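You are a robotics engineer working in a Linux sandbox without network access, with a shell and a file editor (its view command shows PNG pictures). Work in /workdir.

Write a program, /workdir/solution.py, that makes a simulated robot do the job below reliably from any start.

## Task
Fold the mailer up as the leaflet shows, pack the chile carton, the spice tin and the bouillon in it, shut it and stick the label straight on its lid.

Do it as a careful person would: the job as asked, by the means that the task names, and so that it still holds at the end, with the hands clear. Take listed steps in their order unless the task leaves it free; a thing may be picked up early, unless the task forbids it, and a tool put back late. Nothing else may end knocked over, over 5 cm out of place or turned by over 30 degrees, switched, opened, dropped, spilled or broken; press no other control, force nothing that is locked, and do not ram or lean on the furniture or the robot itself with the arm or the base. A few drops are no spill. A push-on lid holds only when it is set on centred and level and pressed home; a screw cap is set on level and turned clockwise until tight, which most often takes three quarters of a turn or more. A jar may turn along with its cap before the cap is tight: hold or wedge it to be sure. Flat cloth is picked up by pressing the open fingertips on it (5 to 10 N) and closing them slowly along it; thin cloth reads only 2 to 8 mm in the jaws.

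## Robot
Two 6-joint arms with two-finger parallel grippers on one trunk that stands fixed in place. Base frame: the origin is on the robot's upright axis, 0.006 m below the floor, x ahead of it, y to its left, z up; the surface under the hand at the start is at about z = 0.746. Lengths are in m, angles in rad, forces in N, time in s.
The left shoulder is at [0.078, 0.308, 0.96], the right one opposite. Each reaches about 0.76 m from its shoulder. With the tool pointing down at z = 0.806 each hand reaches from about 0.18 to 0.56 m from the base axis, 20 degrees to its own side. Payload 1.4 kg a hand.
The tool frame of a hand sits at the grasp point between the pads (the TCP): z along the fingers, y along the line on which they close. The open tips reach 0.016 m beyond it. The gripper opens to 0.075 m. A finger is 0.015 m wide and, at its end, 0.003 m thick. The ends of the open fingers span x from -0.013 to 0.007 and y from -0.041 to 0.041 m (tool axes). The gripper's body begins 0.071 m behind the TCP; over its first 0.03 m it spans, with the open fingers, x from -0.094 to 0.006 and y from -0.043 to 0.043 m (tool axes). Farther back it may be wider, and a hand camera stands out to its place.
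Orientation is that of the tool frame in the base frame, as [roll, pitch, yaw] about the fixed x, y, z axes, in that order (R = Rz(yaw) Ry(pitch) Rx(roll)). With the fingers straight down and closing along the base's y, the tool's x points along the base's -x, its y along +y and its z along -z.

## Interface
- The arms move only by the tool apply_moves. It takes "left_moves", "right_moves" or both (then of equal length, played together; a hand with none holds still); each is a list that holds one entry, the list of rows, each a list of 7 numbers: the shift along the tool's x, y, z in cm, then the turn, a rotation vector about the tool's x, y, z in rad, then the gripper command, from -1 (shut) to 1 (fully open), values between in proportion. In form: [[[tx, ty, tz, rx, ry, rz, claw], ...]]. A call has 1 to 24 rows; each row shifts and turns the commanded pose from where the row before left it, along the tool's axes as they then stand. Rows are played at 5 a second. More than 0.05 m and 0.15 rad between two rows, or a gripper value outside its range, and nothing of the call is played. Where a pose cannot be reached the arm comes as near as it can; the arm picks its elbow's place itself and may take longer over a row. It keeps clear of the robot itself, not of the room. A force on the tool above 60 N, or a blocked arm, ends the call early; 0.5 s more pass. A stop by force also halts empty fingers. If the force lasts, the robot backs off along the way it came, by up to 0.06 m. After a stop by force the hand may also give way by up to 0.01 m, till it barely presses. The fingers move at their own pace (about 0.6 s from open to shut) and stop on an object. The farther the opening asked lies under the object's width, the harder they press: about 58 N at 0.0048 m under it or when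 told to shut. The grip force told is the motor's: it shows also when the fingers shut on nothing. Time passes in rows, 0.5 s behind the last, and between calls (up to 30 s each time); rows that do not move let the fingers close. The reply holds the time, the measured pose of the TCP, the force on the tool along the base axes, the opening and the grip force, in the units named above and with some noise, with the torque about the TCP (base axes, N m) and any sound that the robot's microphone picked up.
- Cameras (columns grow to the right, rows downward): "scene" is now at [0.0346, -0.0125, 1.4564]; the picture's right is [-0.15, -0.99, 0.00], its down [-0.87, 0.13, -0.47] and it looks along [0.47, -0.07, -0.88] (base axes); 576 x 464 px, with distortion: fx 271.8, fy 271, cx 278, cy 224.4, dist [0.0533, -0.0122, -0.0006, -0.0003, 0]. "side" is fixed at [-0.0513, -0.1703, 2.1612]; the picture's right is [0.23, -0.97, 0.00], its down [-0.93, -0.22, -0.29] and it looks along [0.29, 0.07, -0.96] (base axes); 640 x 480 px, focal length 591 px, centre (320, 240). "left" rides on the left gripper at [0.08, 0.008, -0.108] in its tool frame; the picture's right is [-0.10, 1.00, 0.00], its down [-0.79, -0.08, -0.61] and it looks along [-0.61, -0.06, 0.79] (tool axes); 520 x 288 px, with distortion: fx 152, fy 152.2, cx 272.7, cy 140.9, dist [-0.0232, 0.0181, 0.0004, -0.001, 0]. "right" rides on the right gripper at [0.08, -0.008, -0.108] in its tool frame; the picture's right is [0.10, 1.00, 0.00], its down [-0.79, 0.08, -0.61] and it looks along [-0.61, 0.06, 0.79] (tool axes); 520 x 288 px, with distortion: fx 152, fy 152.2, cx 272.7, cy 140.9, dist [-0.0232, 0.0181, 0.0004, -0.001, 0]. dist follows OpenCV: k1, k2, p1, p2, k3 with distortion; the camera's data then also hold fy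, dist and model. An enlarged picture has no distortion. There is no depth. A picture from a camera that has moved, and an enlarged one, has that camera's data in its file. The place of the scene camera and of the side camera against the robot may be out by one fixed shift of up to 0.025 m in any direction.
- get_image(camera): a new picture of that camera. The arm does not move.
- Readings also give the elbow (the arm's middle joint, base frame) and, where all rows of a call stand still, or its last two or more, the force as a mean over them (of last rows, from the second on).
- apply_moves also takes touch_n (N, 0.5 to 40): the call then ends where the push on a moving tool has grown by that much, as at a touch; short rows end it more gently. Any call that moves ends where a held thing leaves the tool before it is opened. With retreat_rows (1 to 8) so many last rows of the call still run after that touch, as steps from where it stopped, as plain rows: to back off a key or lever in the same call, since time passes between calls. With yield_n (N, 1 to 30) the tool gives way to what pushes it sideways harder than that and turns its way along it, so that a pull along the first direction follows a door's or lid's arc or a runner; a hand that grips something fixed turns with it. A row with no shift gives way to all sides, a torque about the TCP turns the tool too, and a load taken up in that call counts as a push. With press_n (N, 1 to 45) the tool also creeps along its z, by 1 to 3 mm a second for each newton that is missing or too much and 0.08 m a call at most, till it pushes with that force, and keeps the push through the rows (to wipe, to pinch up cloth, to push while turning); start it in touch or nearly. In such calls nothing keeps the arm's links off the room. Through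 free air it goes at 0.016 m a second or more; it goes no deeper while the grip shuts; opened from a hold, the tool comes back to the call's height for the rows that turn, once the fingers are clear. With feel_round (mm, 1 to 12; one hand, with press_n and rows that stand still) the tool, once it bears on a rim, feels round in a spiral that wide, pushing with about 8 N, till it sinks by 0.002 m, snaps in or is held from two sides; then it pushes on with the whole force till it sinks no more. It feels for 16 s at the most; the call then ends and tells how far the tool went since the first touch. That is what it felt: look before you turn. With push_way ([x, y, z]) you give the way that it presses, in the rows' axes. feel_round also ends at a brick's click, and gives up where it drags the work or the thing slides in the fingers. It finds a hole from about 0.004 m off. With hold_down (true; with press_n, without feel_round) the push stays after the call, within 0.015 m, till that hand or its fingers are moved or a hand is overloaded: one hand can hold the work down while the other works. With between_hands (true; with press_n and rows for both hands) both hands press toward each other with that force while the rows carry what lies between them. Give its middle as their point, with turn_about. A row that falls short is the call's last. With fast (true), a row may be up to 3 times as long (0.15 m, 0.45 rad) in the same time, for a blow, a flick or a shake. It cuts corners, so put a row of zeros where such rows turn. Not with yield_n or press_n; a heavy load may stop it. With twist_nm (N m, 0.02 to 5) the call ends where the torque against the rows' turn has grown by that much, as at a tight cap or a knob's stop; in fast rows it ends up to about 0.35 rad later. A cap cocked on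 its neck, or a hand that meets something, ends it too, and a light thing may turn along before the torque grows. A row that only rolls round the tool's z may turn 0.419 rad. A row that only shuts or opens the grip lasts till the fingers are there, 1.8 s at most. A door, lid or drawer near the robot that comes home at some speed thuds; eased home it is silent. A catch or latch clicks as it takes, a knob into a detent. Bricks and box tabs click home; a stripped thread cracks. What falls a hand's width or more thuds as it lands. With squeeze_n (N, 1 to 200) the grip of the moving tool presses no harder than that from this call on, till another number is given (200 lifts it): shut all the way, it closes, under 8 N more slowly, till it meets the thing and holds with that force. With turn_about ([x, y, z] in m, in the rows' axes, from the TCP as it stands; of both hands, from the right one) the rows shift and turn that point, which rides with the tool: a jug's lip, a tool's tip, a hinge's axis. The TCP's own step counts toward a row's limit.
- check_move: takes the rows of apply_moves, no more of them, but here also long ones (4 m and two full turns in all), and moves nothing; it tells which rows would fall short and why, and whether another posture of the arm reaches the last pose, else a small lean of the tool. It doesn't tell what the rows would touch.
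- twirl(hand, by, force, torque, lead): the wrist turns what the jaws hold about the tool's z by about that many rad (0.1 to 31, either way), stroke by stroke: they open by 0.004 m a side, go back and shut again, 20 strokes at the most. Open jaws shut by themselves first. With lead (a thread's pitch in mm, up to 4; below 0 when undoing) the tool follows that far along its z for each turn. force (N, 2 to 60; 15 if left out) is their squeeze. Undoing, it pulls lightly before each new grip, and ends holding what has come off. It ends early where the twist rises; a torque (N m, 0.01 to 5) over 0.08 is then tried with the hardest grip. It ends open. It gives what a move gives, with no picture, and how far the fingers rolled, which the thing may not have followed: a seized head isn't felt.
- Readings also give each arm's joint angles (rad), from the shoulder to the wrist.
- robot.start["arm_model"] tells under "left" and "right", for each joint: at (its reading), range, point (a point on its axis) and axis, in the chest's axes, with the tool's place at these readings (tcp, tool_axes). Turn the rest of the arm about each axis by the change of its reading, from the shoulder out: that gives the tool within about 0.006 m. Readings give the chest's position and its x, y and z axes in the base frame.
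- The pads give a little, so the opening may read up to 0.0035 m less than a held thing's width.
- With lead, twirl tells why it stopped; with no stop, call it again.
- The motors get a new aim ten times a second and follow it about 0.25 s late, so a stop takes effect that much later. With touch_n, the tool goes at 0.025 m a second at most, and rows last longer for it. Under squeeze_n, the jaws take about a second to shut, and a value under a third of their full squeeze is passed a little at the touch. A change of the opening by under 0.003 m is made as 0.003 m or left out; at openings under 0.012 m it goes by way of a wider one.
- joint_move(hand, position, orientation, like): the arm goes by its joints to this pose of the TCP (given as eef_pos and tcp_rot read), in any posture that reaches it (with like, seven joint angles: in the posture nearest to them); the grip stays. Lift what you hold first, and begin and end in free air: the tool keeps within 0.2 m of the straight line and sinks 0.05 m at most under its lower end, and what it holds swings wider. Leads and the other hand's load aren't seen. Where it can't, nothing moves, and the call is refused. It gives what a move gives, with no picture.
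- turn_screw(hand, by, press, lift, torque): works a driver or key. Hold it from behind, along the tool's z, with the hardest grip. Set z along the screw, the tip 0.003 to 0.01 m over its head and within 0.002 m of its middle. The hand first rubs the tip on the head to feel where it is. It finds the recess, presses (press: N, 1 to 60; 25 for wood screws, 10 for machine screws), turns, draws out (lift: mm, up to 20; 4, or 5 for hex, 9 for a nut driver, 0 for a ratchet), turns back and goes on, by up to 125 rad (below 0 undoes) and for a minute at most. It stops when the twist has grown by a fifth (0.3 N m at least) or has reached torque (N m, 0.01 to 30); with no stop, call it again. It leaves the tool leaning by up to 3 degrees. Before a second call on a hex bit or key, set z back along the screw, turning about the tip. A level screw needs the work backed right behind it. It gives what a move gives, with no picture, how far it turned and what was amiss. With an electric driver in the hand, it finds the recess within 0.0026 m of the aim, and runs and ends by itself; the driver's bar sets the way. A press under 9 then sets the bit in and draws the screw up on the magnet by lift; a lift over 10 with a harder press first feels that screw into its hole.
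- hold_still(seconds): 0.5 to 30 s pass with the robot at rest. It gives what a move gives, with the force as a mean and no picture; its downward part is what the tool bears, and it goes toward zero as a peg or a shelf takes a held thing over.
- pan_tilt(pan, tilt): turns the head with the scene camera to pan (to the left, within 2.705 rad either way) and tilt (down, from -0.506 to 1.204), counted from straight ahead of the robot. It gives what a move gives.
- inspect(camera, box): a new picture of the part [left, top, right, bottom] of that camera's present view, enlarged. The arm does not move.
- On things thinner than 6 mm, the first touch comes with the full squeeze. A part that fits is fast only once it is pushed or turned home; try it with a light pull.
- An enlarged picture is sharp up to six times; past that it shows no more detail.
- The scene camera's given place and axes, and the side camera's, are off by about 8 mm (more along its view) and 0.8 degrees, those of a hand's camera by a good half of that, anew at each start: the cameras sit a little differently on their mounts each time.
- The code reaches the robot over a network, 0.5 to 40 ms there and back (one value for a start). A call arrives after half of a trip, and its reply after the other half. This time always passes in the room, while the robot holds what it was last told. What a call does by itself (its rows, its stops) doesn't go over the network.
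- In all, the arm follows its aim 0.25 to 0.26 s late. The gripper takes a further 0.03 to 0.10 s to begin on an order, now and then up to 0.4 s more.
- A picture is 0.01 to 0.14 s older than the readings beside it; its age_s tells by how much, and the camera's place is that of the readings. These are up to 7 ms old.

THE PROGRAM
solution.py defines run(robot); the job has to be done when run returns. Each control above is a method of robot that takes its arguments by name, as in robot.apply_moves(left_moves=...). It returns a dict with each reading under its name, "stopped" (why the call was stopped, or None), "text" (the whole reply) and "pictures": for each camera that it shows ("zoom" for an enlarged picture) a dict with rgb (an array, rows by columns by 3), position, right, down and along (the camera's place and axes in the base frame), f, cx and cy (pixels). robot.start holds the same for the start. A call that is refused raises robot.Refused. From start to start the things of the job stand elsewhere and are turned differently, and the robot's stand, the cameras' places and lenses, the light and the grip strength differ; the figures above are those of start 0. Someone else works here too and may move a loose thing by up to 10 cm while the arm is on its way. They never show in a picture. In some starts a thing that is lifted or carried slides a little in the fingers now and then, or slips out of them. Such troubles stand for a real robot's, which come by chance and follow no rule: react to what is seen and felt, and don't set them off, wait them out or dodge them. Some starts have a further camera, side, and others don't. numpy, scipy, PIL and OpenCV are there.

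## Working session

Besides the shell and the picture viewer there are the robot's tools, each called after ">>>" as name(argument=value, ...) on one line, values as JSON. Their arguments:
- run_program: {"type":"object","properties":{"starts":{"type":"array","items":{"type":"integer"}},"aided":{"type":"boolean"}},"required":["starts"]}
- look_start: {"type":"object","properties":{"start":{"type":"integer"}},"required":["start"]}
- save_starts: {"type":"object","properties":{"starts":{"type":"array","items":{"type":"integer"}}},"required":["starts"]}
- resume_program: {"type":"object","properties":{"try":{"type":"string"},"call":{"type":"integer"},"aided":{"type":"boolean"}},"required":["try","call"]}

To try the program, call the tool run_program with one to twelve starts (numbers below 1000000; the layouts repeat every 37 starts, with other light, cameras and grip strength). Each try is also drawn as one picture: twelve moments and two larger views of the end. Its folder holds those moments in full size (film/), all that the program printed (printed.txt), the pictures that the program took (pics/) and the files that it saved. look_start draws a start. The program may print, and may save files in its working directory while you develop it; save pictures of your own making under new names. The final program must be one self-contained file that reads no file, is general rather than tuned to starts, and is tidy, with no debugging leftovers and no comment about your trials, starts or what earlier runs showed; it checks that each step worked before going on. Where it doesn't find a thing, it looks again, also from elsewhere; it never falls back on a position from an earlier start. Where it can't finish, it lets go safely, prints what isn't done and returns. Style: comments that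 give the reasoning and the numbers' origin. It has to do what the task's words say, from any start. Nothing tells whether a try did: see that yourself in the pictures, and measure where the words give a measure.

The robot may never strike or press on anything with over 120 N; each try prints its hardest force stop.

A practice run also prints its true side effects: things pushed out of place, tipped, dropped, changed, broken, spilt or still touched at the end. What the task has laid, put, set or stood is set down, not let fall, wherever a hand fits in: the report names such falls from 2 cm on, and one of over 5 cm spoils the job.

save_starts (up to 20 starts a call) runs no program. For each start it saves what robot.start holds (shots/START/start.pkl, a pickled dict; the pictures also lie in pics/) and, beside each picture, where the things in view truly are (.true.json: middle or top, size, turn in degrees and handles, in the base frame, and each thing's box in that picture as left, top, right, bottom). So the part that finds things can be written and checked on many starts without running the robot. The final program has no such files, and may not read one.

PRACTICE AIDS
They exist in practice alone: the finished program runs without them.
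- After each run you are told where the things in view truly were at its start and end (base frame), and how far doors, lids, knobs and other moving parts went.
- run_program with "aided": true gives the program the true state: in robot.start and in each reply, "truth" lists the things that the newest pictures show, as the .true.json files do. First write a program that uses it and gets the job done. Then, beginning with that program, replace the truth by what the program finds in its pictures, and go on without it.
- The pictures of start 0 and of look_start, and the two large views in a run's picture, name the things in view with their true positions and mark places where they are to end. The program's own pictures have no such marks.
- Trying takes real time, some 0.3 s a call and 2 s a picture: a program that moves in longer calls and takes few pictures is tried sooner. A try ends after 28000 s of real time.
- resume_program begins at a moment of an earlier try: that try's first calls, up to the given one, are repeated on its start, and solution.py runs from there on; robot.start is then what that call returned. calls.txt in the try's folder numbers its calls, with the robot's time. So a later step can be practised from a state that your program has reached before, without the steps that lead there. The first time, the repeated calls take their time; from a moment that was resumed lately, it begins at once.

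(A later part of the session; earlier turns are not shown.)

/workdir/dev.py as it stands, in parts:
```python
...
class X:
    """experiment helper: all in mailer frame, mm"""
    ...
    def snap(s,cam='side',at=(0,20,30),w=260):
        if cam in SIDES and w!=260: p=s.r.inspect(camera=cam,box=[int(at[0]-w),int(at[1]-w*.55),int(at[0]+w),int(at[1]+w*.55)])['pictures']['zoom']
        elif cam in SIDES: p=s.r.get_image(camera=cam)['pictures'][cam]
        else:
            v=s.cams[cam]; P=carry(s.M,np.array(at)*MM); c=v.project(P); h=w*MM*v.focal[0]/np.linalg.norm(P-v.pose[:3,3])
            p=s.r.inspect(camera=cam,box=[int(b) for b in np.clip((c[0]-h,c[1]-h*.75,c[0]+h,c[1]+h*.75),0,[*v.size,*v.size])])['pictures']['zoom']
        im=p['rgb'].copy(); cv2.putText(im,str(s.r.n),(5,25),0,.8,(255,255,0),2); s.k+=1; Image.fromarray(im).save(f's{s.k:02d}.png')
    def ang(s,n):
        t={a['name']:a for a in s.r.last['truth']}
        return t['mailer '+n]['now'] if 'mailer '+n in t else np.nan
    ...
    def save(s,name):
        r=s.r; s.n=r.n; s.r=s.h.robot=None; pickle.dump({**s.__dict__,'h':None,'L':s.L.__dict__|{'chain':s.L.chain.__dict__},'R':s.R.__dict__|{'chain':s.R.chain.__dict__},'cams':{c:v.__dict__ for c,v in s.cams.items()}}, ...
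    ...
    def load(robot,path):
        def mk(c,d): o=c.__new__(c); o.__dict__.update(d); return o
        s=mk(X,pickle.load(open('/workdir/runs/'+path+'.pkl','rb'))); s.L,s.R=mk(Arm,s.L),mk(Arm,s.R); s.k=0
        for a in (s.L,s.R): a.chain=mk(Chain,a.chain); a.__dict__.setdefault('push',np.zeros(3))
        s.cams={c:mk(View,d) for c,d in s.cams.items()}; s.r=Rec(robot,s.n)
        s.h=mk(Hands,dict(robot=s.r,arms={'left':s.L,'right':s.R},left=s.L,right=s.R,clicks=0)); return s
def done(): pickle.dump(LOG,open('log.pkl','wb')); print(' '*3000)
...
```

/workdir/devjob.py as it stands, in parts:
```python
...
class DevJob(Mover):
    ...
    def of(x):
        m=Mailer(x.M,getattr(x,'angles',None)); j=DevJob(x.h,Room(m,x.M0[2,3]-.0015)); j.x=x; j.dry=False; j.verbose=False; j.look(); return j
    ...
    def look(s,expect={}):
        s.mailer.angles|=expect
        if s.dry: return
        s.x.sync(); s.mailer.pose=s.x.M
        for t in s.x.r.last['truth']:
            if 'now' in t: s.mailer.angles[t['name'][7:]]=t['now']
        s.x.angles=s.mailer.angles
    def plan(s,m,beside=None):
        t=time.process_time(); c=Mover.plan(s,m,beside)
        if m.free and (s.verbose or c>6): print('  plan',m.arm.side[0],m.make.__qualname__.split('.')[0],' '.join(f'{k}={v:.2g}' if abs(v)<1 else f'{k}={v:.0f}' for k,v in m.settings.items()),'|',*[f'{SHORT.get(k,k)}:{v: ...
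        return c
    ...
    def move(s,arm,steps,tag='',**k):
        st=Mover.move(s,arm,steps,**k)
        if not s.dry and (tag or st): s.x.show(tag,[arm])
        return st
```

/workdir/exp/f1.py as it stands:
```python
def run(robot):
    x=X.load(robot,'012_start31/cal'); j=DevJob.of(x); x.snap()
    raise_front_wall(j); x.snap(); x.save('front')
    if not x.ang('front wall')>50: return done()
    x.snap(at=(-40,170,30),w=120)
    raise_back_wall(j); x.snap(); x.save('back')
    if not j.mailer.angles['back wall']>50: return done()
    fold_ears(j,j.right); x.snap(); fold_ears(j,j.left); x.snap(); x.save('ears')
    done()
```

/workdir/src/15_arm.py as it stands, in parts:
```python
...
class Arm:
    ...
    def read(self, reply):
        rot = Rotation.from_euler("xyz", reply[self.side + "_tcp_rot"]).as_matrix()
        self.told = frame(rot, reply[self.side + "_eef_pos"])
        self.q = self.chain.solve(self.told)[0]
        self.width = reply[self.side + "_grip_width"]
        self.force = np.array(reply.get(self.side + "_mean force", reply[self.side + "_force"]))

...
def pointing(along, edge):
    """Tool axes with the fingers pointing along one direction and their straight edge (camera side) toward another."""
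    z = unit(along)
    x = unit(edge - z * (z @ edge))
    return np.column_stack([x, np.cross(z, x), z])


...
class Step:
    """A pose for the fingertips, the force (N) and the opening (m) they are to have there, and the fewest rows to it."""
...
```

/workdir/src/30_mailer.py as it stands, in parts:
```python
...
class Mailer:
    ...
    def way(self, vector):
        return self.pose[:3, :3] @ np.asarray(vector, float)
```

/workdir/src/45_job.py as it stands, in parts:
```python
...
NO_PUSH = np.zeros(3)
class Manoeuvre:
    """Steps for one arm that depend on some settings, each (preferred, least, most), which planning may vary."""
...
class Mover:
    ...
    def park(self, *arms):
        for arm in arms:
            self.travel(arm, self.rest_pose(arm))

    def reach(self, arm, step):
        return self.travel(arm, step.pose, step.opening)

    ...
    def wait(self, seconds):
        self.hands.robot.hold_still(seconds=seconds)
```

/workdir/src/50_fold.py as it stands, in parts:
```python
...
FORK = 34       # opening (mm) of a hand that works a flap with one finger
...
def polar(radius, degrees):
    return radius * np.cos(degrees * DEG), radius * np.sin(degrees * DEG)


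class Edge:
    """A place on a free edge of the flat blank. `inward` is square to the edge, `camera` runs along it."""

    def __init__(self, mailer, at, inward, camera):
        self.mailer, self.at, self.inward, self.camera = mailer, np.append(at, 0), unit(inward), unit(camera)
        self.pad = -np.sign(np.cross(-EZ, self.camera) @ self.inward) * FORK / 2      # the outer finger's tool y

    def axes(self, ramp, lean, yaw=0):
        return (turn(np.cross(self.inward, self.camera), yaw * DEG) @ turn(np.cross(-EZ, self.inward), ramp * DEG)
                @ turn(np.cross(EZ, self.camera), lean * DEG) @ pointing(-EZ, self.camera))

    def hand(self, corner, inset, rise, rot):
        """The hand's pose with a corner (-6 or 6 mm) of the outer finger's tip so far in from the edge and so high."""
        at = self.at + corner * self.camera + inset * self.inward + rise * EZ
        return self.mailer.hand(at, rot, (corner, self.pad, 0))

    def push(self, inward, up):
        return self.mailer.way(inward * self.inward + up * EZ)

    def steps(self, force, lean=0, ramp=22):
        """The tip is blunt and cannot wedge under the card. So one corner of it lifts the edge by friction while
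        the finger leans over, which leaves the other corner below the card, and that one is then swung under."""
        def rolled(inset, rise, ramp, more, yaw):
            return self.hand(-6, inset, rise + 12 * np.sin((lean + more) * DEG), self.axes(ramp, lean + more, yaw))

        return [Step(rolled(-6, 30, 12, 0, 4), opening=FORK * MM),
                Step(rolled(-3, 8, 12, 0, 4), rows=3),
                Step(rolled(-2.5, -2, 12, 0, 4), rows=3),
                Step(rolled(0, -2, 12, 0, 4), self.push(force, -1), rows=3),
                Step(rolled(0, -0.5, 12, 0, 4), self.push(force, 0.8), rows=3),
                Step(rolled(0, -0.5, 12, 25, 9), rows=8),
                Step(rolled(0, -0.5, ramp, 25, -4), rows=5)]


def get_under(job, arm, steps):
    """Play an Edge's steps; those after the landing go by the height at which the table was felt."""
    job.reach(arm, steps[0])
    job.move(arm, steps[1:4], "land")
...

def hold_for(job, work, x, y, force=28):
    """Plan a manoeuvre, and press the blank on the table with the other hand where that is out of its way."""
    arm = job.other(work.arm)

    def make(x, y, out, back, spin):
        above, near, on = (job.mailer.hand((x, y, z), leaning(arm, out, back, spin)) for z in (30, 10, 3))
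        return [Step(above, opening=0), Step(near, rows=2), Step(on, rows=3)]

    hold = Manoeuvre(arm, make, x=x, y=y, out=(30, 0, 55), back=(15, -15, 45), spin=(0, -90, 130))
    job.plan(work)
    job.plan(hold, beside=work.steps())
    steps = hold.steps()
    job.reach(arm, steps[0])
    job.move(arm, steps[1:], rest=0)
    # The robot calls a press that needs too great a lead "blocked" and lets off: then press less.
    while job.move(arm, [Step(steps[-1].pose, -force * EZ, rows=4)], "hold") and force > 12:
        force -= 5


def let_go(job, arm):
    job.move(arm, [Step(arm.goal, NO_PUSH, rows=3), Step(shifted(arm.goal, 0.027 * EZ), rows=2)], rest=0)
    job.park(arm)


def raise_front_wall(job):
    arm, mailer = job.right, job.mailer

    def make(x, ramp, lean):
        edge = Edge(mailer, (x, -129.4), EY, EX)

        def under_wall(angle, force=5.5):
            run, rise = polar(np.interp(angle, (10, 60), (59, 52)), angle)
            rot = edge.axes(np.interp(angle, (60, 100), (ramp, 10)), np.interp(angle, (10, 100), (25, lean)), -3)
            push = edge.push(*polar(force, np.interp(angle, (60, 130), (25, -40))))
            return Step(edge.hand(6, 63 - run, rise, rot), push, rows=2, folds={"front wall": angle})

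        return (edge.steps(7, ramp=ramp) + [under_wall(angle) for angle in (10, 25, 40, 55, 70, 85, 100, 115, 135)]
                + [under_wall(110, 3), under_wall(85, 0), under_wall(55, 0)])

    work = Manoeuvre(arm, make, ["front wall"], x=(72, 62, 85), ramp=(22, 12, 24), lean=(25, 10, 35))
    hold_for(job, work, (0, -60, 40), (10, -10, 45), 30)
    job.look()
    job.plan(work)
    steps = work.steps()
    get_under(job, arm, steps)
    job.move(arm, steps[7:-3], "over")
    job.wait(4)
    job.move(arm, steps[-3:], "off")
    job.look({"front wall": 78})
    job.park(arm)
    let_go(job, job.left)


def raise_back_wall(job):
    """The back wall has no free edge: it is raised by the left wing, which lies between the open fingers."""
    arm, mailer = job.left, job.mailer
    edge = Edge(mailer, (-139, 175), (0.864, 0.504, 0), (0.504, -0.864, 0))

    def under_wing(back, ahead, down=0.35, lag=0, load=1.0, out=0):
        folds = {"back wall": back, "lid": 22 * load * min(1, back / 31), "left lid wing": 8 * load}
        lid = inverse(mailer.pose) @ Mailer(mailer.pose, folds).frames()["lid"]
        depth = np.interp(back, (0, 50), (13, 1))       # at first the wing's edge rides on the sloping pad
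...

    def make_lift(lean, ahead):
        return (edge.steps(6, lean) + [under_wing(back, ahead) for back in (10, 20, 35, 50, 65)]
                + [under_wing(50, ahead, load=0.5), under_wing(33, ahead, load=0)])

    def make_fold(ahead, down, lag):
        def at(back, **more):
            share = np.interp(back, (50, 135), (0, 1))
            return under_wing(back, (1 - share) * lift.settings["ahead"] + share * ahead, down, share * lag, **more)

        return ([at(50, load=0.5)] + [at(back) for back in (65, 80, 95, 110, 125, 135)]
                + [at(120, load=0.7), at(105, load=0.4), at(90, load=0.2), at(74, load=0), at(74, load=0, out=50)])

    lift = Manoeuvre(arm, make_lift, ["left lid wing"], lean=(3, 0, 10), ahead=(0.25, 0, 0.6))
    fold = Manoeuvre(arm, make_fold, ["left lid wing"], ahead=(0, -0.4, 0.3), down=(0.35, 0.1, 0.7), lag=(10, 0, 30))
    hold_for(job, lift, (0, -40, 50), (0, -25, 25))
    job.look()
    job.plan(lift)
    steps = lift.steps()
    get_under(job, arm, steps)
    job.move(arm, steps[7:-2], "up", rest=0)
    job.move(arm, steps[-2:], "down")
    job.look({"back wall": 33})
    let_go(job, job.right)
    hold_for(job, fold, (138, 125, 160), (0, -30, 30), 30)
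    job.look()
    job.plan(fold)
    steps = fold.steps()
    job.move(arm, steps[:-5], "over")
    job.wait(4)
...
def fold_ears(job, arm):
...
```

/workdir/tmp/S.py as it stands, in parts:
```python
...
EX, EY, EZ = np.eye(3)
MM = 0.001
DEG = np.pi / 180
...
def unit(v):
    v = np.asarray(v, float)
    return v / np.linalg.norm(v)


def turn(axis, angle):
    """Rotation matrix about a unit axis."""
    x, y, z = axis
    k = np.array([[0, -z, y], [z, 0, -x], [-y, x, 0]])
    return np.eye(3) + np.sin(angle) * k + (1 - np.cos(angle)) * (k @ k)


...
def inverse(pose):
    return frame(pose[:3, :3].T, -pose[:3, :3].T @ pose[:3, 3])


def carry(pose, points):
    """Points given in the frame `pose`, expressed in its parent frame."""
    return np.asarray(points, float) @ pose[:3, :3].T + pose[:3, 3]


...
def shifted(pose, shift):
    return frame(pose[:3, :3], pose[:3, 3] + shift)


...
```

```bash
cd /workdir && cat exp/e9.py | head -40; for r in 021 022 023 024 025; do echo == $r; ls runs/${r}_start31 | tr '\n' ' '; echo; grep -v '^ *$' runs/${r}_start31/printed.txt | sed 's/  */ /g; s/M\[431, -6, 738\]\/-78\/0//' | cut -c1-130 | head -16; done
```

```text
def lifter(x,n,e,w):
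    n,e=np.array(n,float),np.array(e,float); side=-np.sign(np.cross(-EZ,e)@n)
    def pose(p,ramp,lean,yaw,corner,w=w):
        ramp,lean,yaw=np.array([ramp,lean,yaw])*DEG
        rot=turn(np.cross(n,e),yaw)@turn(np.cross(-EZ,n),ramp)@turn(np.cross(EZ,e),lean)@pointing(-EZ,e)
        return x.M@frame(rot,np.array(p)*MM)@frame(pos=-np.array([corner,side*w/2,0])*MM)
    return pose,side
def run(robot):
    x=X.load(robot,'012_start31/cal'); L,R,P=x.L,x.R,x.P; W=x.M[:3,:3]
    w=34; f,side=lifter(x,EY,EX,w); t1=(-6,side*w/2,0); t2=(6,side*w/2,0); X0=35
    hl=lambda p:P(p,(.5,0,-1),(-1,-.2,0),(6,0,0))
    x.go({L:hl((25,45,25)),R:Step(f((X0,-132,20),8,-1,6,-6),opening=w*MM)})
    x.go({L:hl((25,45,1)),R:f((X0,-132,8),8,-1,6,-6)},pace=.008); x.h.press({L:-20*EZ}); x.show('hold',[L])
    x.go({R:f((X0,-131,0),8,-1,6,-6)},'table',pace=.004,tool=t1)
    x.go({R:Step(f((X0,-129,0),8,-1,6,-6),push=W@(0,5.5,-2),rows=4)},'push',tool=t1)
    x.go({R:Step(f((X0,-128,7),12,18,6,-6),push=W@(0,5.5,1.5),rows=4)},'lean',tool=t1,rest=0)
    x.go({R:Step(f((X0+11,-127,4),28,18,-6,6),push=W@(0,5.5,1.5),rows=3)},'yaw',tool=t2,rest=0)
    x.snap('right',(290,122),30)
    def arc(a,r,push): 
        c,s=np.cos(a*DEG),np.sin(a*DEG)
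        return Step(f((X0+11,-66.5-r*c,r*s),30,18,-3,6),push=W@push,rows=3)
    for a,r,p in ((10,60,(0,5,2)),(25,57,(0,5,3)),(40,48,(0,5,3)),(55,36,(0,4,2))):
        x.go({R:arc(a,r,p)},f'a{a}',tool=t2,rest=0)
        if x.ang('front wall')<3: return done()
    x.snap('right',(290,122),60)
    def pinch(a,r=36,w=0):
        c,s=np.cos(a*DEG),np.sin(a*DEG)
        return Step(f((X0+11,-66.5-r*c,r*s),90-a,18,0,6,0),push=-2.5*EZ,opening=w,rows=4)
    x.go({R:pinch(60)},'pinch',tool=(6,0,0)); print(R.width)
    x.go({L:[Step(L.goal,push=0*EZ,rows=3),hl((-100,45,100))]})
    x.save('pinched')
    for a in (90,120):
        x.go({R:pinch(a)},'fold',tool=(6,0,0)); x.snap()
    x.go({R:pinch(90)},'back',tool=(6,0,0))
    x.go({R:Step(R.goal,push=0*EZ,opening=.05,rows=4)},'open',tool=(6,0,0)); x.snap()
    x.save('front')
    done()
== 021
back.pkl calls.txt ears.pkl film film.png front.pkl log.pkl pics printed.txt s01.png s02.png s03.png s04.png s05.png s06.png solution.py 
79 hold l[-20 10 3] e[ -8.7 -8.7 -16.6] F[ 3 2 30]  
81 walk r[ 50 -112 12] e[-9.6 49.8 31.8] F[ 0 2 -2]  F0.8
82 over r[ 51 -14 42] e[ 0.6 26.1 1.1] F[ 0 -3 1]  F0.8
84 off r[ 51 -82 52] e[ 1. -0.5 -3.1] F[-1 2 -1]  F0.8
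CHECKPOINT front 88
91 hold r[0 0 3] e[ 7.9 -12. -10.3] F[ 3 -4 32]  F0.8
93 walk l[-125 184 13] e[ 7.4 -7.9 -3.4] F[ 0 0 -1]  F0.8 B0.8 Lw4.1
95 up l[-115 82 143] e[ 3. -15. -4.9] F[ 1 2 -1] M[431, -6, 738]/-79/0 F0.8
96 down l[-112 179 84] e[ 1.4 -1.6 0.5] F[-1 -3 1] M[431, -6, 738]/-79/0 F0.8 Lw1.3
100 hold r[145 0 3] e[ 3.1 -7.1 -9.8] F[ 3 -3 36] M[431, -6, 738]/-79/0 F0.8 Lw1.3
102 over l[-127 -65 66] e[ -7.4 -15.6 -15.1] F[-1 1 2] M[431, -6, 738]/-79/0 F0.8
104 off l[-160 84 167] e[-0.1 2.7 0.2] F[ 1 2 -1] M[431, -6, 738]/-79/0 F0.8
CHECKPOINT back 108
110 hold l[0 0 3] e[-6.3 -6.8 -9.1] F[ 0 1 23] M[431, -6, 738]/-79/0 F0.8
112 ear r[ 64 -102 36] e[-2.5 -3.5 -6.5] F[ 1 -3 1] M[431, -6, 738]/-79/0 F0.8
114 off r[ 128 -101 42] e[-0.9 -0.9 -3.7] F[0 0 1] M[431, -6, 738]/-79/0 F0.8
== 022
calls.txt film film.png held.pkl log.pkl pics printed.txt s01.png s02.png s03.png s04.png s05.png s06.png solution.py 
78 hold l[-15 10 3] e[ -8.1 -13.1 -17.6] F[ 4 2 30]  
CHECKPOINT held 78
80 s1 r[ 24 -133 8] e[ 1.3 -0.5 -2. ] F[0 0 1]  
 rot err [-0.1 -0.3 -0.2]
83 s2 r[ 24 -132 -1] e[ 1.2 -0.7 1. ] F[ 0 -1 5]  
 rot err [-0.2 -0.3 0.2]
85 s3 r[ 24 -129 -1] e[-0.5 2.6 0.7] F[ 1 -9 4]  
 rot err [ 0.6 -0. 0.6]
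87 s4 r[ 24 -129 0] e[-0.6 2.2 -0.4] F[ 0 -7 -1]  
 rot err [ 0.6 -0.1 0.5]
89 s5 r[ 24 -128 8] e[-12.1 48.6 23.1] F[-1 0 -1]  F0.9
 rot err [10.6 3. -0.1]
91 s6 r[ 25 -129 8] e[-11.5 52.5 30.3] F[-1 2 -1]  F0.9
 rot err [11.1 2.4 -1. ]
== 023
calls.txt film film.png log.pkl pics printed.txt s01.png s02.png s03.png s04.png s05.png solution.py 
81 z2 l0 r[ 24 -129 2] e[-3.8 2.7 -1.9] F[-1 -6 -3]  
84 z4 l0 r[ 24 -129 4] e[-3.9 2.7 -3. ] F[-1 -6 -3]  F0.8
86 z4 l7 r[ 24 -129 4] e[-3.7 2.4 -1.2] F[-3 -4 -1]  F2.4
88 z5 l14 r[ 24 -129 5] e[-3.6 2.9 -1.2] F[-2 -3 -2]  F2.9
90 z6 l21 r[ 24 -129 6] e[-3. 3. -0.9] F[-2 -3 -2]  F3.8
92 ramp18 r[ 24 -129 -1] e[-3.5 1.9 1.3] F[ 1 -8 6]  
93 a4 r[ 24 -129 3] e[-3.8 1.9 -3.1] F[ 1 -5 -2]  
94 a10 r[ 24 -128 10] e[-3.7 1.7 -3.1] F[ 0 -6 -4]  F6.0
95 a20 r[ 24 -126 20] e[-8.4 20.7 7.8] F[ 0 0 -1]  
96 ramp26 r[ 24 -129 -1] e[-0.9 1.1 1.9] F[ 1 -9 6]  
97 a4 r[ 24 -129 3] e[-1.3 1.3 -2.7] F[ 1 -6 -3]  
98 a10 r[ 24 -128 10] e[-1.2 1.1 -2.9] F[ 0 -6 -4]  F5.6
99 a20 r[ 24 -126 20] e[-20. 43.2 30.7] F[ 1 1 -2]  
100 ramp34 r[ 24 -129 -1] e[ 2.2 -8.6 1.5] F[ 1 -15 14]  
101 a4 r[ 24 -129 3] e[-14.1 27.6 16.6] F[ 0 0 -2]  
== 024
calls.txt film film.png log.pkl printed.txt solution.py 
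== 30 8
80 land r[ 31 -113 2] e[-1.9 3.1 2.2] F[ 1 -10 4]  
81 walk r[ 28 -112 11] e[-0.3 1.5 -1.1] F[ 0 -5 -2]  F3.2
82 a10 r[ 30 -110 19] e[-1.6 -0.5 -3.7] F[ 0 -7 -4]  F8.0
83 a25 r[ 30 -105 34] e[-2. -1.1 -2.8] F[ 1 -7 -5]  F22
85 flat r[ 30 -103 28] e[-3.7 0.5 -2.4] F[ 0 0 -1]  F4.5
== 60 8
87 land r[ 61 -113 2] e[-2. 3.8 2.4] F[ 0 -11 5]  F4.3
88 walk r[ 58 -112 11] e[-2.8 5. 2.4] F[-1 -6 -1]  F12
89 a10 r[ 60 -110 19] e[-4.2 3.9 0.3] F[ 0 -7 -4]  F18
90 a25 r[ 60 -105 34] e[-4. 9.3 7.3] F[ 1 -7 -2]  F39
92 flat r[ 60 -103 28] e[-3.9 -1.2 -2. ] F[ 0 0 -1]  F8.6
== 45 6
94 land r[ 46 -113 2] e[-1.1 4.2 2.2] F[ 0 -9 4]  F8.2
95 walk r[ 43 -112 11] e[-4.2 7.5 4.7] F[-1 -3 -1]  F19
96 a10 r[ 44 -110 19] e[-5.9 8. 4.3] F[ 0 -7 -2]  F26
== 025
calls.txt film film.png front.pkl log.pkl pics printed.txt s01.png s02.png solution.py 
79 hold l[-20 10 3] e[ -9.5 -9. -16.7] F[ 3 2 30]  
81 land r[ 52 -113 2] e[-2.5 3.2 2.3] F[ 1 -11 3]  
82 walk r[ 50 -112 11] e[-11.1 64.2 43. ] F[-1 2 -1]  
83 over r[ 51 -14 42] e[ 0.9 26.7 1.6] F[ 0 -3 0]  
85 off r[ 51 -82 52] e[ 1.9 -0.1 -2.6] F[ 0 2 -1]  
CHECKPOINT front 89
```

```bash
cd /workdir
cat > exp/f4.py <<'E'
def run(robot):
    x=X.load(robot,'022_start31/held'); j=DevJob.of(x); R=x.R
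    for X0,N,H,ramp in ((72,8,10,12),(52,8,10,12),(30,8,13,12),(80,8,13,5),(60,6,10,12),(45,9,15,12)):
        e=Edge(j.mailer,(X0,-129.4),EY,EX); A=np.array((0,e.pad,0))*MM; o=[]
        f=lambda i,z,r=ramp:e.hand(0,i,z,e.axes(r,0,0)); pos=lambda:carry(inverse(x.M)@R.pose,A)/MM-e.at
        def rep(t): p=pos(); o.append(f'{t}[{p[0]:.1f} {p[1]:.1f} {p[2]:.1f} F{x.ang("front wall"):.1f}]')
        j.reach(R,Step(f(-6,30),opening=FORK*MM)); j.move(R,[Step(f(-3,8),rows=3),Step(f(-2.5,-2),rows=3),Step(f(0,-2),e.push(N,-1),rows=3)]); rep('land'); z0=pos()[2]
        j.move(R,[Step(f(0,z0+.5),e.push(N,.8),rows=3),Step(f(0,z0+H),rows=6)],rest=4); rep('up')
        if pos()[1]<12:
            j.move(R,[Step(f(0,z0+2),e.push(N,0),rows=6),Step(f(-3,z0+1),NO_PUSH,rows=4)]); rep('down')
            j.move(R,[Step(f(-3,z0-2),rows=2),Step(f(0,z0-2),e.push(6,-1),rows=3),Step(f(1,z0,22),e.push(6,0),rows=4)]); rep('in')
            j.move(R,[Step(f(5,11,22),e.push(5,2),rows=4),Step(f(9,20,22),rows=3)]); rep('up2')
            j.move(R,[Step(f(0,4,22),e.push(2,0),rows=4)],rest=0)
        j.move(R,[Step(f(-12,6,22),NO_PUSH),Step(f(-12,30)),Step(f(12,30,0)),Step(f(12,0,0),-4*EZ,rows=4),Step(f(12,30,0),NO_PUSH,rows=3)],rest=0); j.look(); rep('flat')
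        print(X0,N,H,ramp,*o)
    done()
E
./mk exp/f4.py
```

```text
(no output)
```

>>> resume_program(try="022_start31", call=78, aided=true)

```text
start 31: the program ran to its end; ended at 243 s after 48 calls; force stops 0; side effects: kit box is still touched; picture: runs/029_start31/film.png
truly, at the start (base frame, m): mailer middle [0.431, -0.006, 0.738], turned -78.0 degrees; chile carton middle [0.421, 0.431, 0.745], turned -58.0 degrees; mailer inside top [0.435, -0.005, 0.739], turned -78.0 degrees; spice tin middle [0.374, 0.313, 0.745], turned -20.0 degrees; bouillon middle [0.228, -0.37, 0.744], turned -90.0 degrees; label middle [0.389, -0.405, 0.811], turned -94.0 degrees; mailer right front ear middle [0.362, -0.152, 0.738], turned to -0.0 degrees (shut 90.0, open 0.0); mailer right outer wall middle [0.458, -0.138, 0.738], turned to 0.0 degrees (shut 90.0, open 0.0); mailer right wall top middle [0.465, -0.172, 0.738], turned to 0.0 degrees (shut 90.0, open 0.0); mailer right inner wall middle [0.472, -0.206, 0.738], turned to 0.0 degrees (shut 90.0, open 0.0); mailer front wall middle [0.335, -0.025, 0.738], turned to 0.0 degrees (shut 90.0, open 0.0); mailer left front ear middle [0.31, 0.102, 0.738], turned to -0.0 degrees (shut 90.0, open 0.0); mailer left wall top middle [0.397, 0.161, 0.738], turned to 0.0 degrees (shut 90.0, open 0.0); mailer left inner wall middle [0.39, 0.194, 0.738], turned to 0.0 degrees (shut 90.0, open 0.0); mailer left outer wall middle [0.404, 0.126, 0.738], turned to 0.0 degrees (shut 90.0, open 0.0); mailer right back ear middle [0.552, -0.114, 0.738], turned to 0.0 degrees (shut 90.0, open 0.0)
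truly, at the end (base frame, m): mailer middle [0.431, -0.005, 0.738], turned -78.0 degrees; chile carton middle [0.421, 0.431, 0.745], turned -58.0 degrees; mailer inside top [0.435, -0.005, 0.739], turned -78.0 degrees; spice tin middle [0.374, 0.313, 0.745], turned -20.0 degrees; bouillon middle [0.228, -0.37, 0.744], turned -90.0 degrees; label middle [0.389, -0.405, 0.811], turned -94.0 degrees; mailer front wall middle [0.336, -0.025, 0.738], turned to 0.0 degrees (shut 90.0, open 0.0); mailer back wall middle [0.528, 0.014, 0.738], turned to 0.0 degrees (shut 90.0, open 0.0); mailer right front ear middle [0.363, -0.152, 0.738], turned to 0.0 degrees (shut 90.0, open 0.0); mailer left outer wall middle [0.404, 0.127, 0.738], turned to 0.0 degrees (shut 90.0, open 0.0); mailer left back ear middle [0.5, 0.141, 0.738], turned to 0.0 degrees (shut 90.0, open 0.0); mailer right outer wall middle [0.459, -0.138, 0.738], turned to 0.0 degrees (shut 90.0, open 0.0); mailer left wall top middle [0.397, 0.161, 0.738], turned to -0.0 degrees (shut 90.0, open 0.0); mailer left front ear middle [0.31, 0.102, 0.738], turned to 0.0 degrees (shut 90.0, open 0.0); mailer right wall top middle [0.466, -0.172, 0.738], turned to -0.0 degrees (shut 90.0, open 0.0); mailer left inner wall middle [0.39, 0.195, 0.738], turned to -0.0 degrees (shut 90.0, open 0.0)
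truly, parts that move: mailer right front ear turns from 90 (shut) to 0 (open) degrees: -0 at the start, -0 to -0 on the way, 0 at the end; mailer right outer wall turns from 90 (shut) to 0 (open) degrees: 0 at the start, 0 to 0 on the way, 0 at the end; mailer right wall top turns from 90 (shut) to 0 (open) degrees: 0 at the start, 0 to 0 on the way, -0 at the end; mailer right inner wall turns from 90 (shut) to 0 (open) degrees: 0 at the start, 0 to 0 on the way, -0 at the end; mailer front wall turns from 90 (shut) to 0 (open) degrees: 0 at the start, 0 to 12.4 on the way, 0 at the end; mailer left front ear turns from 90 (shut) to 0 (open) degrees: -0 at the start, -0 to -0 on the way, 0 at the end; mailer left wall top turns from 90 (shut) to 0 (open) degrees: 0 at the start, 0 to 0 on the way, -0 at the end; mailer left inner wall turns from 90 (shut) to 0 (open) degrees: 0 at the start, 0 to 0 on the way, -0 at the end
```

```bash
cd /workdir && W=220 ./last | head -60
```

```text
runs/029_start31
72 8 10 12 land[-2.3 3.0 -0.2 F-0.0] up[-1.8 3.1 6.7 F6.1] down[0.4 -1.3 -0.3 F0.6] in[-0.3 2.1 0.2 F1.0] up2[-1.2 3.2 13.0 F12.4] flat[-3.6 13.4 27.6 F0.0]
52 8 10 12 land[-2.4 2.5 -0.3 F-0.0] up[-2.4 2.7 6.0 F5.6] down[-0.3 -0.9 -0.2 F0.4] in[-0.7 2.1 0.3 F0.8] up2[-1.7 3.0 12.8 F12.1] flat[-3.3 13.7 27.3 F0.0]
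30 8 13 12 land[-2.0 2.9 0.0 F-0.0] up[-2.0 3.2 7.1 F6.5] down[0.3 -1.1 0.0 F0.5] in[-0.3 2.3 0.3 F1.0] up2[-1.3 2.8 11.3 F10.5] flat[-2.7 12.9 26.7 F0.0]
80 8 13 5 land[-3.2 3.5 -0.4 F-0.0] up[-3.3 3.8 6.3 F6.4] down[-0.3 -0.5 -0.6 F0.6] in[-1.0 2.2 0.2 F1.1] up2[-2.1 3.3 12.7 F12.4] flat[-4.8 14.4 27.5 F0.0]
60 6 10 12 land[0.0 2.5 0.3 F-0.0] up[-0.3 2.6 5.1 F4.6] down[0.9 -2.2 -0.1 F1.0] in[-0.3 2.3 0.4 F1.3] up2[-1.2 3.4 11.8 F11.6] flat[-2.9 13.2 28.0 F0.0]
45 9 15 12 land[-0.9 3.0 0.3 F-0.0] up[-0.8 3.5 9.5 F8.7] down[-0.1 -1.0 0.6 F0.6] in[-0.5 2.1 0.3 F1.1] up2[-1.5 3.1 12.0 F11.5] flat[-2.9 13.2 26.8 F0.0]
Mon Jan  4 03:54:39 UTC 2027
```

```bash
cd /workdir && cat > exp/f4.py <<'E'
def run(robot):
    x=X.load(robot,'022_start31/held'); j=DevJob.of(x); R=x.R
    for X0,N,Hs,lean in ((72,8,(9,14),0),(52,8,(12,),0),(30,8,(15,),0),(80,8,(9,14),4),(60,7,(9,14),-4),(45,8,(18,),0)):
        e=Edge(j.mailer,(X0,-129.4),EY,EX); A=np.array((0,e.pad,0))*MM; o=[]
        f=lambda i,z,r=12:e.hand(0,i,z,e.axes(r,lean,0)); pos=lambda:carry(inverse(x.M)@R.pose,A)/MM-e.at
        def rep(t): p=pos(); o.append(f'{t}[{p[1]:.1f} {p[2]:.1f} F{x.ang("front wall"):.1f}]'); return p[1]<25
        j.reach(R,Step(f(-6,30),opening=FORK*MM)); j.move(R,[Step(f(-3,8),rows=3)],rest=0)
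        for H in Hs:
            j.move(R,[Step(f(-2.5,-2),rows=3),Step(f(0,-2),e.push(N,-1),rows=3),Step(f(0,0),e.push(N,.5),rows=2),Step(f(1,H),e.push(N,.5+.14*H),rows=6)]); 
            if not rep('up'): break
            j.move(R,[Step(f(0,.35*H+1),e.push(4,.5),rows=5),Step(f(-1,.35*H),e.push(0,0),rows=4),Step(f(-4,.35*H),rows=2)]); rep('down')
        else:
            j.move(R,[Step(f(-2.5,-2),rows=3),Step(f(0,-2),e.push(6,-1),rows=3),Step(f(1,0,22),e.push(6,0),rows=4)]); rep('in')
            j.move(R,[Step(f(3,11,22),e.push(6,2),rows=4),Step(f(9,27,22),e.push(5,3.5),rows=4)]); rep('up2')
            j.move(R,[Step(f(0,4,22),e.push(2,0),rows=4)],rest=0)
        j.move(R,[Step(f(-12,6,22),NO_PUSH),Step(f(-12,30)),Step(f(12,30,0)),Step(f(12,0,0),-4*EZ,rows=4),Step(f(12,30,0),NO_PUSH,rows=3)],rest=0); j.look(); rep('flat')
        print(X0,N,Hs,lean,*o)
    done()
E
./mk exp/f4.py
```

```text
(no output)
```

>>> resume_program(try="022_start31", call=78, aided=true)

```text
start 31: the program ran to its end; ended at 262 s after 54 calls; force stops 0; side effects: kit box is still touched; picture: runs/030_start31/film.png
truly, at the start (base frame, m): mailer middle [0.431, -0.006, 0.738], turned -78.0 degrees; chile carton middle [0.421, 0.431, 0.745], turned -58.0 degrees; mailer inside top [0.435, -0.005, 0.739], turned -78.0 degrees; spice tin middle [0.374, 0.313, 0.745], turned -20.0 degrees; bouillon middle [0.228, -0.37, 0.744], turned -90.0 degrees; label middle [0.389, -0.405, 0.811], turned -94.0 degrees; mailer right front ear middle [0.362, -0.152, 0.738], turned to -0.0 degrees (shut 90.0, open 0.0); mailer right outer wall middle [0.458, -0.138, 0.738], turned to 0.0 degrees (shut 90.0, open 0.0); mailer right wall top middle [0.465, -0.172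, 0.738], turned to 0.0 degrees (shut 90.0, open 0.0); mailer right inner wall middle [0.472, -0.206, 0.738], turned to 0.0 degrees (shut 90.0, open 0.0); mailer front wall middle [0.335, -0.025, 0.738], turned to 0.0 degrees (shut 90.0, open 0.0); mailer left front ear middle [0.31, 0.102, 0.738], turned to -0.0 degrees (shut 90.0, open 0.0); mailer left wall top middle [0.397, 0.161, 0.738], turned to 0.0 degrees (shut 90.0, open 0.0); mailer left inner wall middle [0.39, 0.194, 0.738], turned to 0.0 degrees (shut 90.0, open 0.0); mailer left outer wall middle [0.404, 0.126, 0.738], turned to 0.0 degrees (shut 90.0, open 0.0); mailer right back ear middle [0.552, -0.114, 0.738], turned to 0.0 degrees (shut 90.0, open 0.0)
truly, at the end (base frame, m): mailer middle [0.431, -0.005, 0.738], turned -78.0 degrees; chile carton middle [0.421, 0.431, 0.745], turned -58.0 degrees; mailer inside top [0.435, -0.004, 0.739], turned -78.0 degrees; spice tin middle [0.374, 0.313, 0.745], turned -20.0 degrees; bouillon middle [0.228, -0.37, 0.744], turned -90.0 degrees; label middle [0.389, -0.405, 0.811], turned -94.0 degrees; mailer front wall middle [0.336, -0.025, 0.742], turned to 7.8 degrees (shut 90.0, open 0.0); mailer right front ear middle [0.363, -0.152, 0.742], turned to 0.0 degrees (shut 90.0, open 0.0); mailer back wall middle [0.528, 0.015, 0.738], turned to 0.0 degrees (shut 90.0, open 0.0); mailer left outer wall middle [0.404, 0.127, 0.738], turned to 0.0 degrees (shut 90.0, open 0.0); mailer left back ear middle [0.5, 0.141, 0.738], turned to 0.0 degrees (shut 90.0, open 0.0); mailer right outer wall middle [0.459, -0.137, 0.738], turned to 0.0 degrees (shut 90.0, open 0.0); mailer left wall top middle [0.397, 0.161, 0.738], turned to -0.0 degrees (shut 90.0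, open 0.0); mailer left front ear middle [0.311, 0.102, 0.742], turned to 0.0 degrees (shut 90.0, open 0.0); mailer right wall top middle [0.466, -0.172, 0.738], turned to -0.0 degrees (shut 90.0, open 0.0); mailer left inner wall middle [0.39, 0.195, 0.738], turned to -0.0 degrees (shut 90.0, open 0.0)
truly, parts that move: mailer right front ear turns from 90 (shut) to 0 (open) degrees: -0 at the start, -0 to -0 on the way, 0 at the end; mailer right outer wall turns from 90 (shut) to 0 (open) degrees: 0 at the start, 0 to 0 on the way, 0 at the end; mailer right wall top turns from 90 (shut) to 0 (open) degrees: 0 at the start, 0 to 0 on the way, -0 at the end; mailer right inner wall turns from 90 (shut) to 0 (open) degrees: 0 at the start, 0 to 0 on the way, -0 at the end; mailer front wall turns from 90 (shut) to 0 (open) degrees: 0 at the start, 0 to 34.1 on the way, 7.8 at the end; mailer left front ear turns from 90 (shut) to 0 (open) degrees: -0 at the start, -0 to -0 on the way, 0 at the end; mailer left wall top turns from 90 (shut) to 0 (open) degrees: 0 at the start, 0 to 0 on the way, -0 at the end; mailer left inner wall turns from 90 (shut) to 0 (open) degrees: 0 at the start, 0 to 0 on the way, -0 at the end
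```

```bash
cd /workdir && W=220 ./last | head -60
```

```text
runs/030_start31
72 8 (9, 14) 0 up[3.5 6.0 F5.7] down[-3.6 0.6 F1.3] up[4.2 11.0 F11.3] down[-4.4 1.4 F1.3] in[2.5 0.2 F1.6] up2[6.7 23.6 F23.3] flat[12.8 27.6 F4.6]
52 8 (12,) 0 up[5.2 10.4 F14.3] down[-4.0 1.3 F7.6] in[4.9 0.3 F7.6] up2[13.8 26.8 F32.9] flat[14.7 27.8 F7.7]
30 8 (15,) 0 up[8.4 15.4 F22.0] down[-1.1 3.1 F12.0] in[5.5 0.4 F8.1] up2[13.4 25.0 F31.6] flat[13.5 25.9 F7.7]
80 8 (9, 14) 4 up[6.3 8.5 F15.1] down[-0.5 0.5 F9.1] up[9.2 14.8 F22.4] down[-3.0 1.9 F10.6] in[5.3 0.4 F7.5] up2[13.9 26.7 F32.7] flat[13.2 26.8 F7.7]
60 7 (9, 14) -4 up[5.4 7.5 F14.1] down[-1.1 0.6 F9.1] up[7.6 13.1 F20.2] down[-0.8 1.7 F10.8] in[5.1 0.9 F8.7] up2[14.8 27.1 F34.1] flat[13.1 26.0 F8.2]
45 8 (18,) 0 up[10.1 19.0 F26.1] down[-2.8 3.1 F12.7] in[5.7 0.3 F8.4] up2[14.6 26.2 F33.2] flat[13.5 25.6 F7.8]
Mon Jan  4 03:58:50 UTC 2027
```

```bash
cd /workdir && python3 - <<'E'
s=open('src/50_fold.py').read()
a=s.index('class Edge:'); b=s.index('def hold_for')
s=s[:a]+'''class Edge:
    """A place on a free edge of the flat blank. `inward` is square to the edge, `camera` runs along it."""

    def __init__(self, mailer, at, inward, camera):
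        self.mailer, self.at, self.inward, self.camera = mailer, np.append(at, 0), unit(inward), unit(camera)
        self.pad = -np.sign(np.cross(-EZ, self.camera) @ self.inward) * FORK / 2      # the outer finger's tool y

    def axes(self, ramp, lean=0):
        return (turn(np.cross(-EZ, self.inward), ramp * DEG) @ turn(np.cross(EZ, self.camera), lean * DEG)
                @ pointing(-EZ, self.camera))

    def step(self, inset, rise, push=(0, 0), ramp=12, lean=0, rows=3, folds=None):
        """The outer finger's tip so far in from the edge and so high, pushing inward and upward."""
        pose = self.mailer.hand(self.at + inset * self.inward + rise * EZ, self.axes(ramp, lean), (0, self.pad, 0))
        return Step(pose, self.mailer.way(push[0] * self.inward + push[1] * EZ), FORK * MM, rows, folds)

    def steps(self, force, lift):
        """The tip is blunt and cannot wedge under flat card. So it lifts the edge by friction and eases it down:
        the crease's own friction then keeps the edge a good mm off the table, which is enough for the tip."""
        return [self.step(-6, 30), self.step(-3, 8), self.step(-2.5, -2), self.step(0, -2, (force, -1)),
                self.step(0, 0, (force, 0.5), rows=2), self.step(1, lift, (force, 1.5), rows=6),
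                self.step(0, 0.4 * lift, (force / 2, 0.5), rows=5), self.step(-1, 0.35 * lift, rows=4),
                self.step(-4, 0.3 * lift, rows=2), self.step(-2.5, -2), self.step(0, -2, (0.75 * force, -1))]


def get_under(job, arm, steps):
    """Play an Edge's steps, and give those that follow them, all raised to where the table was felt."""
    job.reach(arm, steps[0])
    job.move(arm, steps[1:4], "land")
    felt = np.clip(arm.pose[2, 3] - arm.goal[2, 3] - 1.8 * MM, -2 * MM, 3 * MM)
    steps = [Step(shifted(step.pose, felt * EZ), step.push, step.opening, step.rows) for step in steps]
    job.move(arm, steps[4:6], "lift")
    job.move(arm, steps[6:11], "under", rest=0)
    return steps[11:]


'''+s[b:]
a=s.index('def raise_front_wall'); b=s.index('def raise_back_wall')
s=s[:a]+'''def raise_front_wall(job):
    arm, mailer = job.right, job.mailer

    def make(x, ramp, lean):
        edge = Edge(mailer, (x, -129.4), EY, EX)

        def behind(angle, radius, force=5.8):
            run, rise = polar(radius, angle)
            return edge.step(63 - run, rise, polar(force, np.interp(angle, (0, 25, 60, 130), (0, 32, 25, -40))),
                             np.interp(angle, (60, 100), (ramp, 10)), np.interp(angle, (25, 100), (0, lean)),
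                             folds={"front wall": angle})

        # A first bend of 25 degrees leaves the edge 5 mm up, for a better purchase.
        return (edge.steps(8, 9) + [behind(0, 62), behind(10, 61), behind(25, 60), behind(12, 62, 3), behind(3, 64, 0)]
                + [behind(angle, np.interp(angle, (0, 60), (60, 50))) for angle in (0, 10, 25, 40, 55, 70, 90, 110, 135)]
                + [behind(110, 50, 3), behind(85, 50, 0), behind(55, 50, 0)])

    work = Manoeuvre(arm, make, ["front wall"], x=(50, 20, 85), ramp=(22, 12, 24), lean=(25, 0, 35))
    hold_for(job, work, (0, -60, 40), (10, -10, 45), 30)
    job.look()
    job.plan(work)
    steps = get_under(job, arm, work.steps())
    job.move(arm, steps[:3], "first")
    job.move(arm, steps[3:-3], "over")
    job.wait(4)
    job.move(arm, steps[-3:], "off")
    job.look({"front wall": 78})
    job.park(arm)
    let_go(job, job.left)


'''+s[b:]
s=s.replace('''    def make_lift(lean, ahead):
        return (edge.steps(6, lean) + [under_wing''','''    def make_lift(ahead):
        return (edge.steps(4.5, 25) + [edge.step(2, 0, (3, 0), 25), edge.step(15, 2, (1.5, 0), 50)] + [under_wing''')
s=s.replace('["left lid wing"], lean=(3, 0, 10), ahead','["left lid wing"], ahead')
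s=s.replace('''    steps = lift.steps()
    get_under(job, arm, steps)
    job.move(arm, steps[7:-2], "up", rest=0)
''','''    steps = get_under(job, arm, lift.steps())
    job.move(arm, steps[:2], "in", rest=0)
    job.move(arm, steps[2:-2], "up", rest=0)
''')
open('src/50_fold.py','w').write(s)
E
./mk exp/f1.py
```

```text
(no output)
```

>>> resume_program(try="012_start31", call=76, aided=true)

```text
start 31: the program ran to its end; ended at 165 s after 17 calls; force stops 0; side effects: none; picture: runs/031_start31/film.png
truly, at the start (base frame, m): mailer middle [0.431, -0.006, 0.738], turned -78.0 degrees; chile carton middle [0.421, 0.431, 0.745], turned -58.0 degrees; mailer inside top [0.435, -0.005, 0.739], turned -78.0 degrees; spice tin middle [0.374, 0.313, 0.745], turned -20.0 degrees; bouillon middle [0.228, -0.37, 0.744], turned -90.0 degrees; label middle [0.389, -0.405, 0.811], turned -94.0 degrees; mailer right front ear middle [0.362, -0.152, 0.738], turned to -0.0 degrees (shut 90.0, open 0.0); mailer right outer wall middle [0.458, -0.138, 0.738], turned to 0.0 degrees (shut 90.0, open 0.0); mailer right wall top middle [0.465, -0.172, 0.738], turned to 0.0 degrees (shut 90.0, open 0.0); mailer right inner wall middle [0.472, -0.206, 0.738], turned to 0.0 degrees (shut 90.0, open 0.0); mailer front wall middle [0.335, -0.025, 0.738], turned to 0.0 degrees (shut 90.0, open 0.0); mailer left front ear middle [0.31, 0.102, 0.738], turned to -0.0 degrees (shut 90.0, open 0.0); mailer left wall top middle [0.397, 0.161, 0.738], turned to 0.0 degrees (shut 90.0, open 0.0); mailer left inner wall middle [0.39, 0.194, 0.738], turned to 0.0 degrees (shut 90.0, open 0.0); mailer left outer wall middle [0.404, 0.126, 0.738], turned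 to 0.0 degrees (shut 90.0, open 0.0); mailer right back ear middle [0.552, -0.114, 0.738], turned to 0.0 degrees (shut 90.0, open 0.0)
truly, at the end (base frame, m): mailer middle [0.431, -0.006, 0.738], turned -78.0 degrees; chile carton middle [0.421, 0.431, 0.745], turned -58.0 degrees; mailer inside top [0.435, -0.005, 0.739], turned -78.0 degrees; spice tin middle [0.374, 0.313, 0.745], turned -20.0 degrees; bouillon middle [0.228, -0.37, 0.744], turned -90.0 degrees; label middle [0.389, -0.405, 0.811], turned -94.0 degrees; label feeder middle [0.422, -0.408, 0.774], turned -94.0 degrees; mailer left inner wall middle [0.39, 0.194, 0.738], turned to -0.0 degrees (shut 90.0, open 0.0); mailer left wall top middle [0.397, 0.161, 0.738], turned to -0.0 degrees (shut 90.0, open 0.0); mailer right front ear middle [0.387, -0.147, 0.768], turned to -0.9 degrees (shut 90.0, open 0.0); mailer left front ear middle [0.335, 0.107, 0.768], turned to -0.9 degrees (shut 90.0, open 0.0); mailer left outer wall middle [0.404, 0.127, 0.738], turned to 0.0 degrees (shut 90.0, open 0.0); mailer right inner wall middle [0.472, -0.206, 0.738], turned to -0.0 degrees (shut 90.0, open 0.0); mailer right wall top middle [0.465, -0.172, 0.738], turned to -0.0 degrees (shut 90.0, open 0.0); mailer left back ear middle [0.5, 0.141, 0.738], turned to 0.0 degrees (shut 90.0, open 0.0); mailer right outer wall middle [0.458, -0.138, 0.738], turned to 0.0 degrees (shut 90.0, open 0.0)
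truly, parts that move: mailer right front ear turns from 90 (shut) to 0 (open) degrees: -0 at the start, -9.2 to -0 on the way, -0.9 at the end; mailer right outer wall turns from 90 (shut) to 0 (open) degrees: 0 at the start, 0 to 0 on the way, 0 at the end; mailer right wall top turns from 90 (shut) to 0 (open) degrees: 0 at the start, 0 to 0 on the way, -0 at the end; mailer right inner wall turns from 90 (shut) to 0 (open) degrees: 0 at the start, 0 to 0 on the way, -0 at the end; mailer front wall turns from 90 (shut) to 0 (open) degrees: 0 at the start, 0 to 139.3 on the way, 80.3 at the end; mailer left front ear turns from 90 (shut) to 0 (open) degrees: -0 at the start, -9.2 to -0 on the way, -0.9 at the end; mailer left wall top turns from 90 (shut) to 0 (open) degrees: 0 at the start, 0 to 0 on the way, -0 at the end; mailer left inner wall turns from 90 (shut) to 0 (open) degrees: 0 at the start, 0 to 0 on the way, -0 at the end
```

```bash
cd /workdir && W=150 ./last | head -70
```

```text
runs/031_start31
80 hold l[-20 10 3] e[ -9.3 -11.5 -15.5] F[ 3 1 27] M[431, -6, 738]/-78/0 
82 land r[ 60 -113 2] e[-1.9 2.9 2.3] F[ 2 -10 4] M[431, -6, 738]/-78/0 
83 lift r[ 60 -112 13] e[-1.7 2.2 -4.4] F[ 0 -9 -4] M[431, -6, 738]/-78/0 F4.5
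84 under r[ 60 -113 2] e[-0.3 2.6 1.7] F[ 1 -8 4] M[431, -6, 738]/-78/0 F1.3
85 first r[ 60 -105 32] e[-0.3 -2.5 -5. ] F[-1 -6 -5] M[431, -6, 738]/-78/0 F20
87 over r[ 60 -14 39] e[1.2 3.2 1.9] F[ 1 -8 7] M[431, -6, 738]/-78/0 F139 Lfe-6.9 Rfe-6.9
89 off r[ 60 -79 48] e[ 0.1 -1.7 -2.4] F[-1 3 -1] M[431, -6, 738]/-78/0 F80 Lfe-0.9 Rfe-0.9
CHECKPOINT front 93
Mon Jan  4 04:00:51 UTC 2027
```

```bash
cd /workdir && cat > exp/f1.py <<'E'
def run(robot):
    x=X.load(robot,'031_start31/front'); j=DevJob.of(x)
    x.snap(at=(-40,170,30),w=120)
    raise_back_wall(j); x.snap(); x.save('back')
    if not j.mailer.angles['back wall']>50: return done()
    fold_ears(j,j.right); x.snap(); fold_ears(j,j.left); x.snap(); x.save('ears')
    done()
E
./mk exp/f1.py
```

```text
(no output)
```

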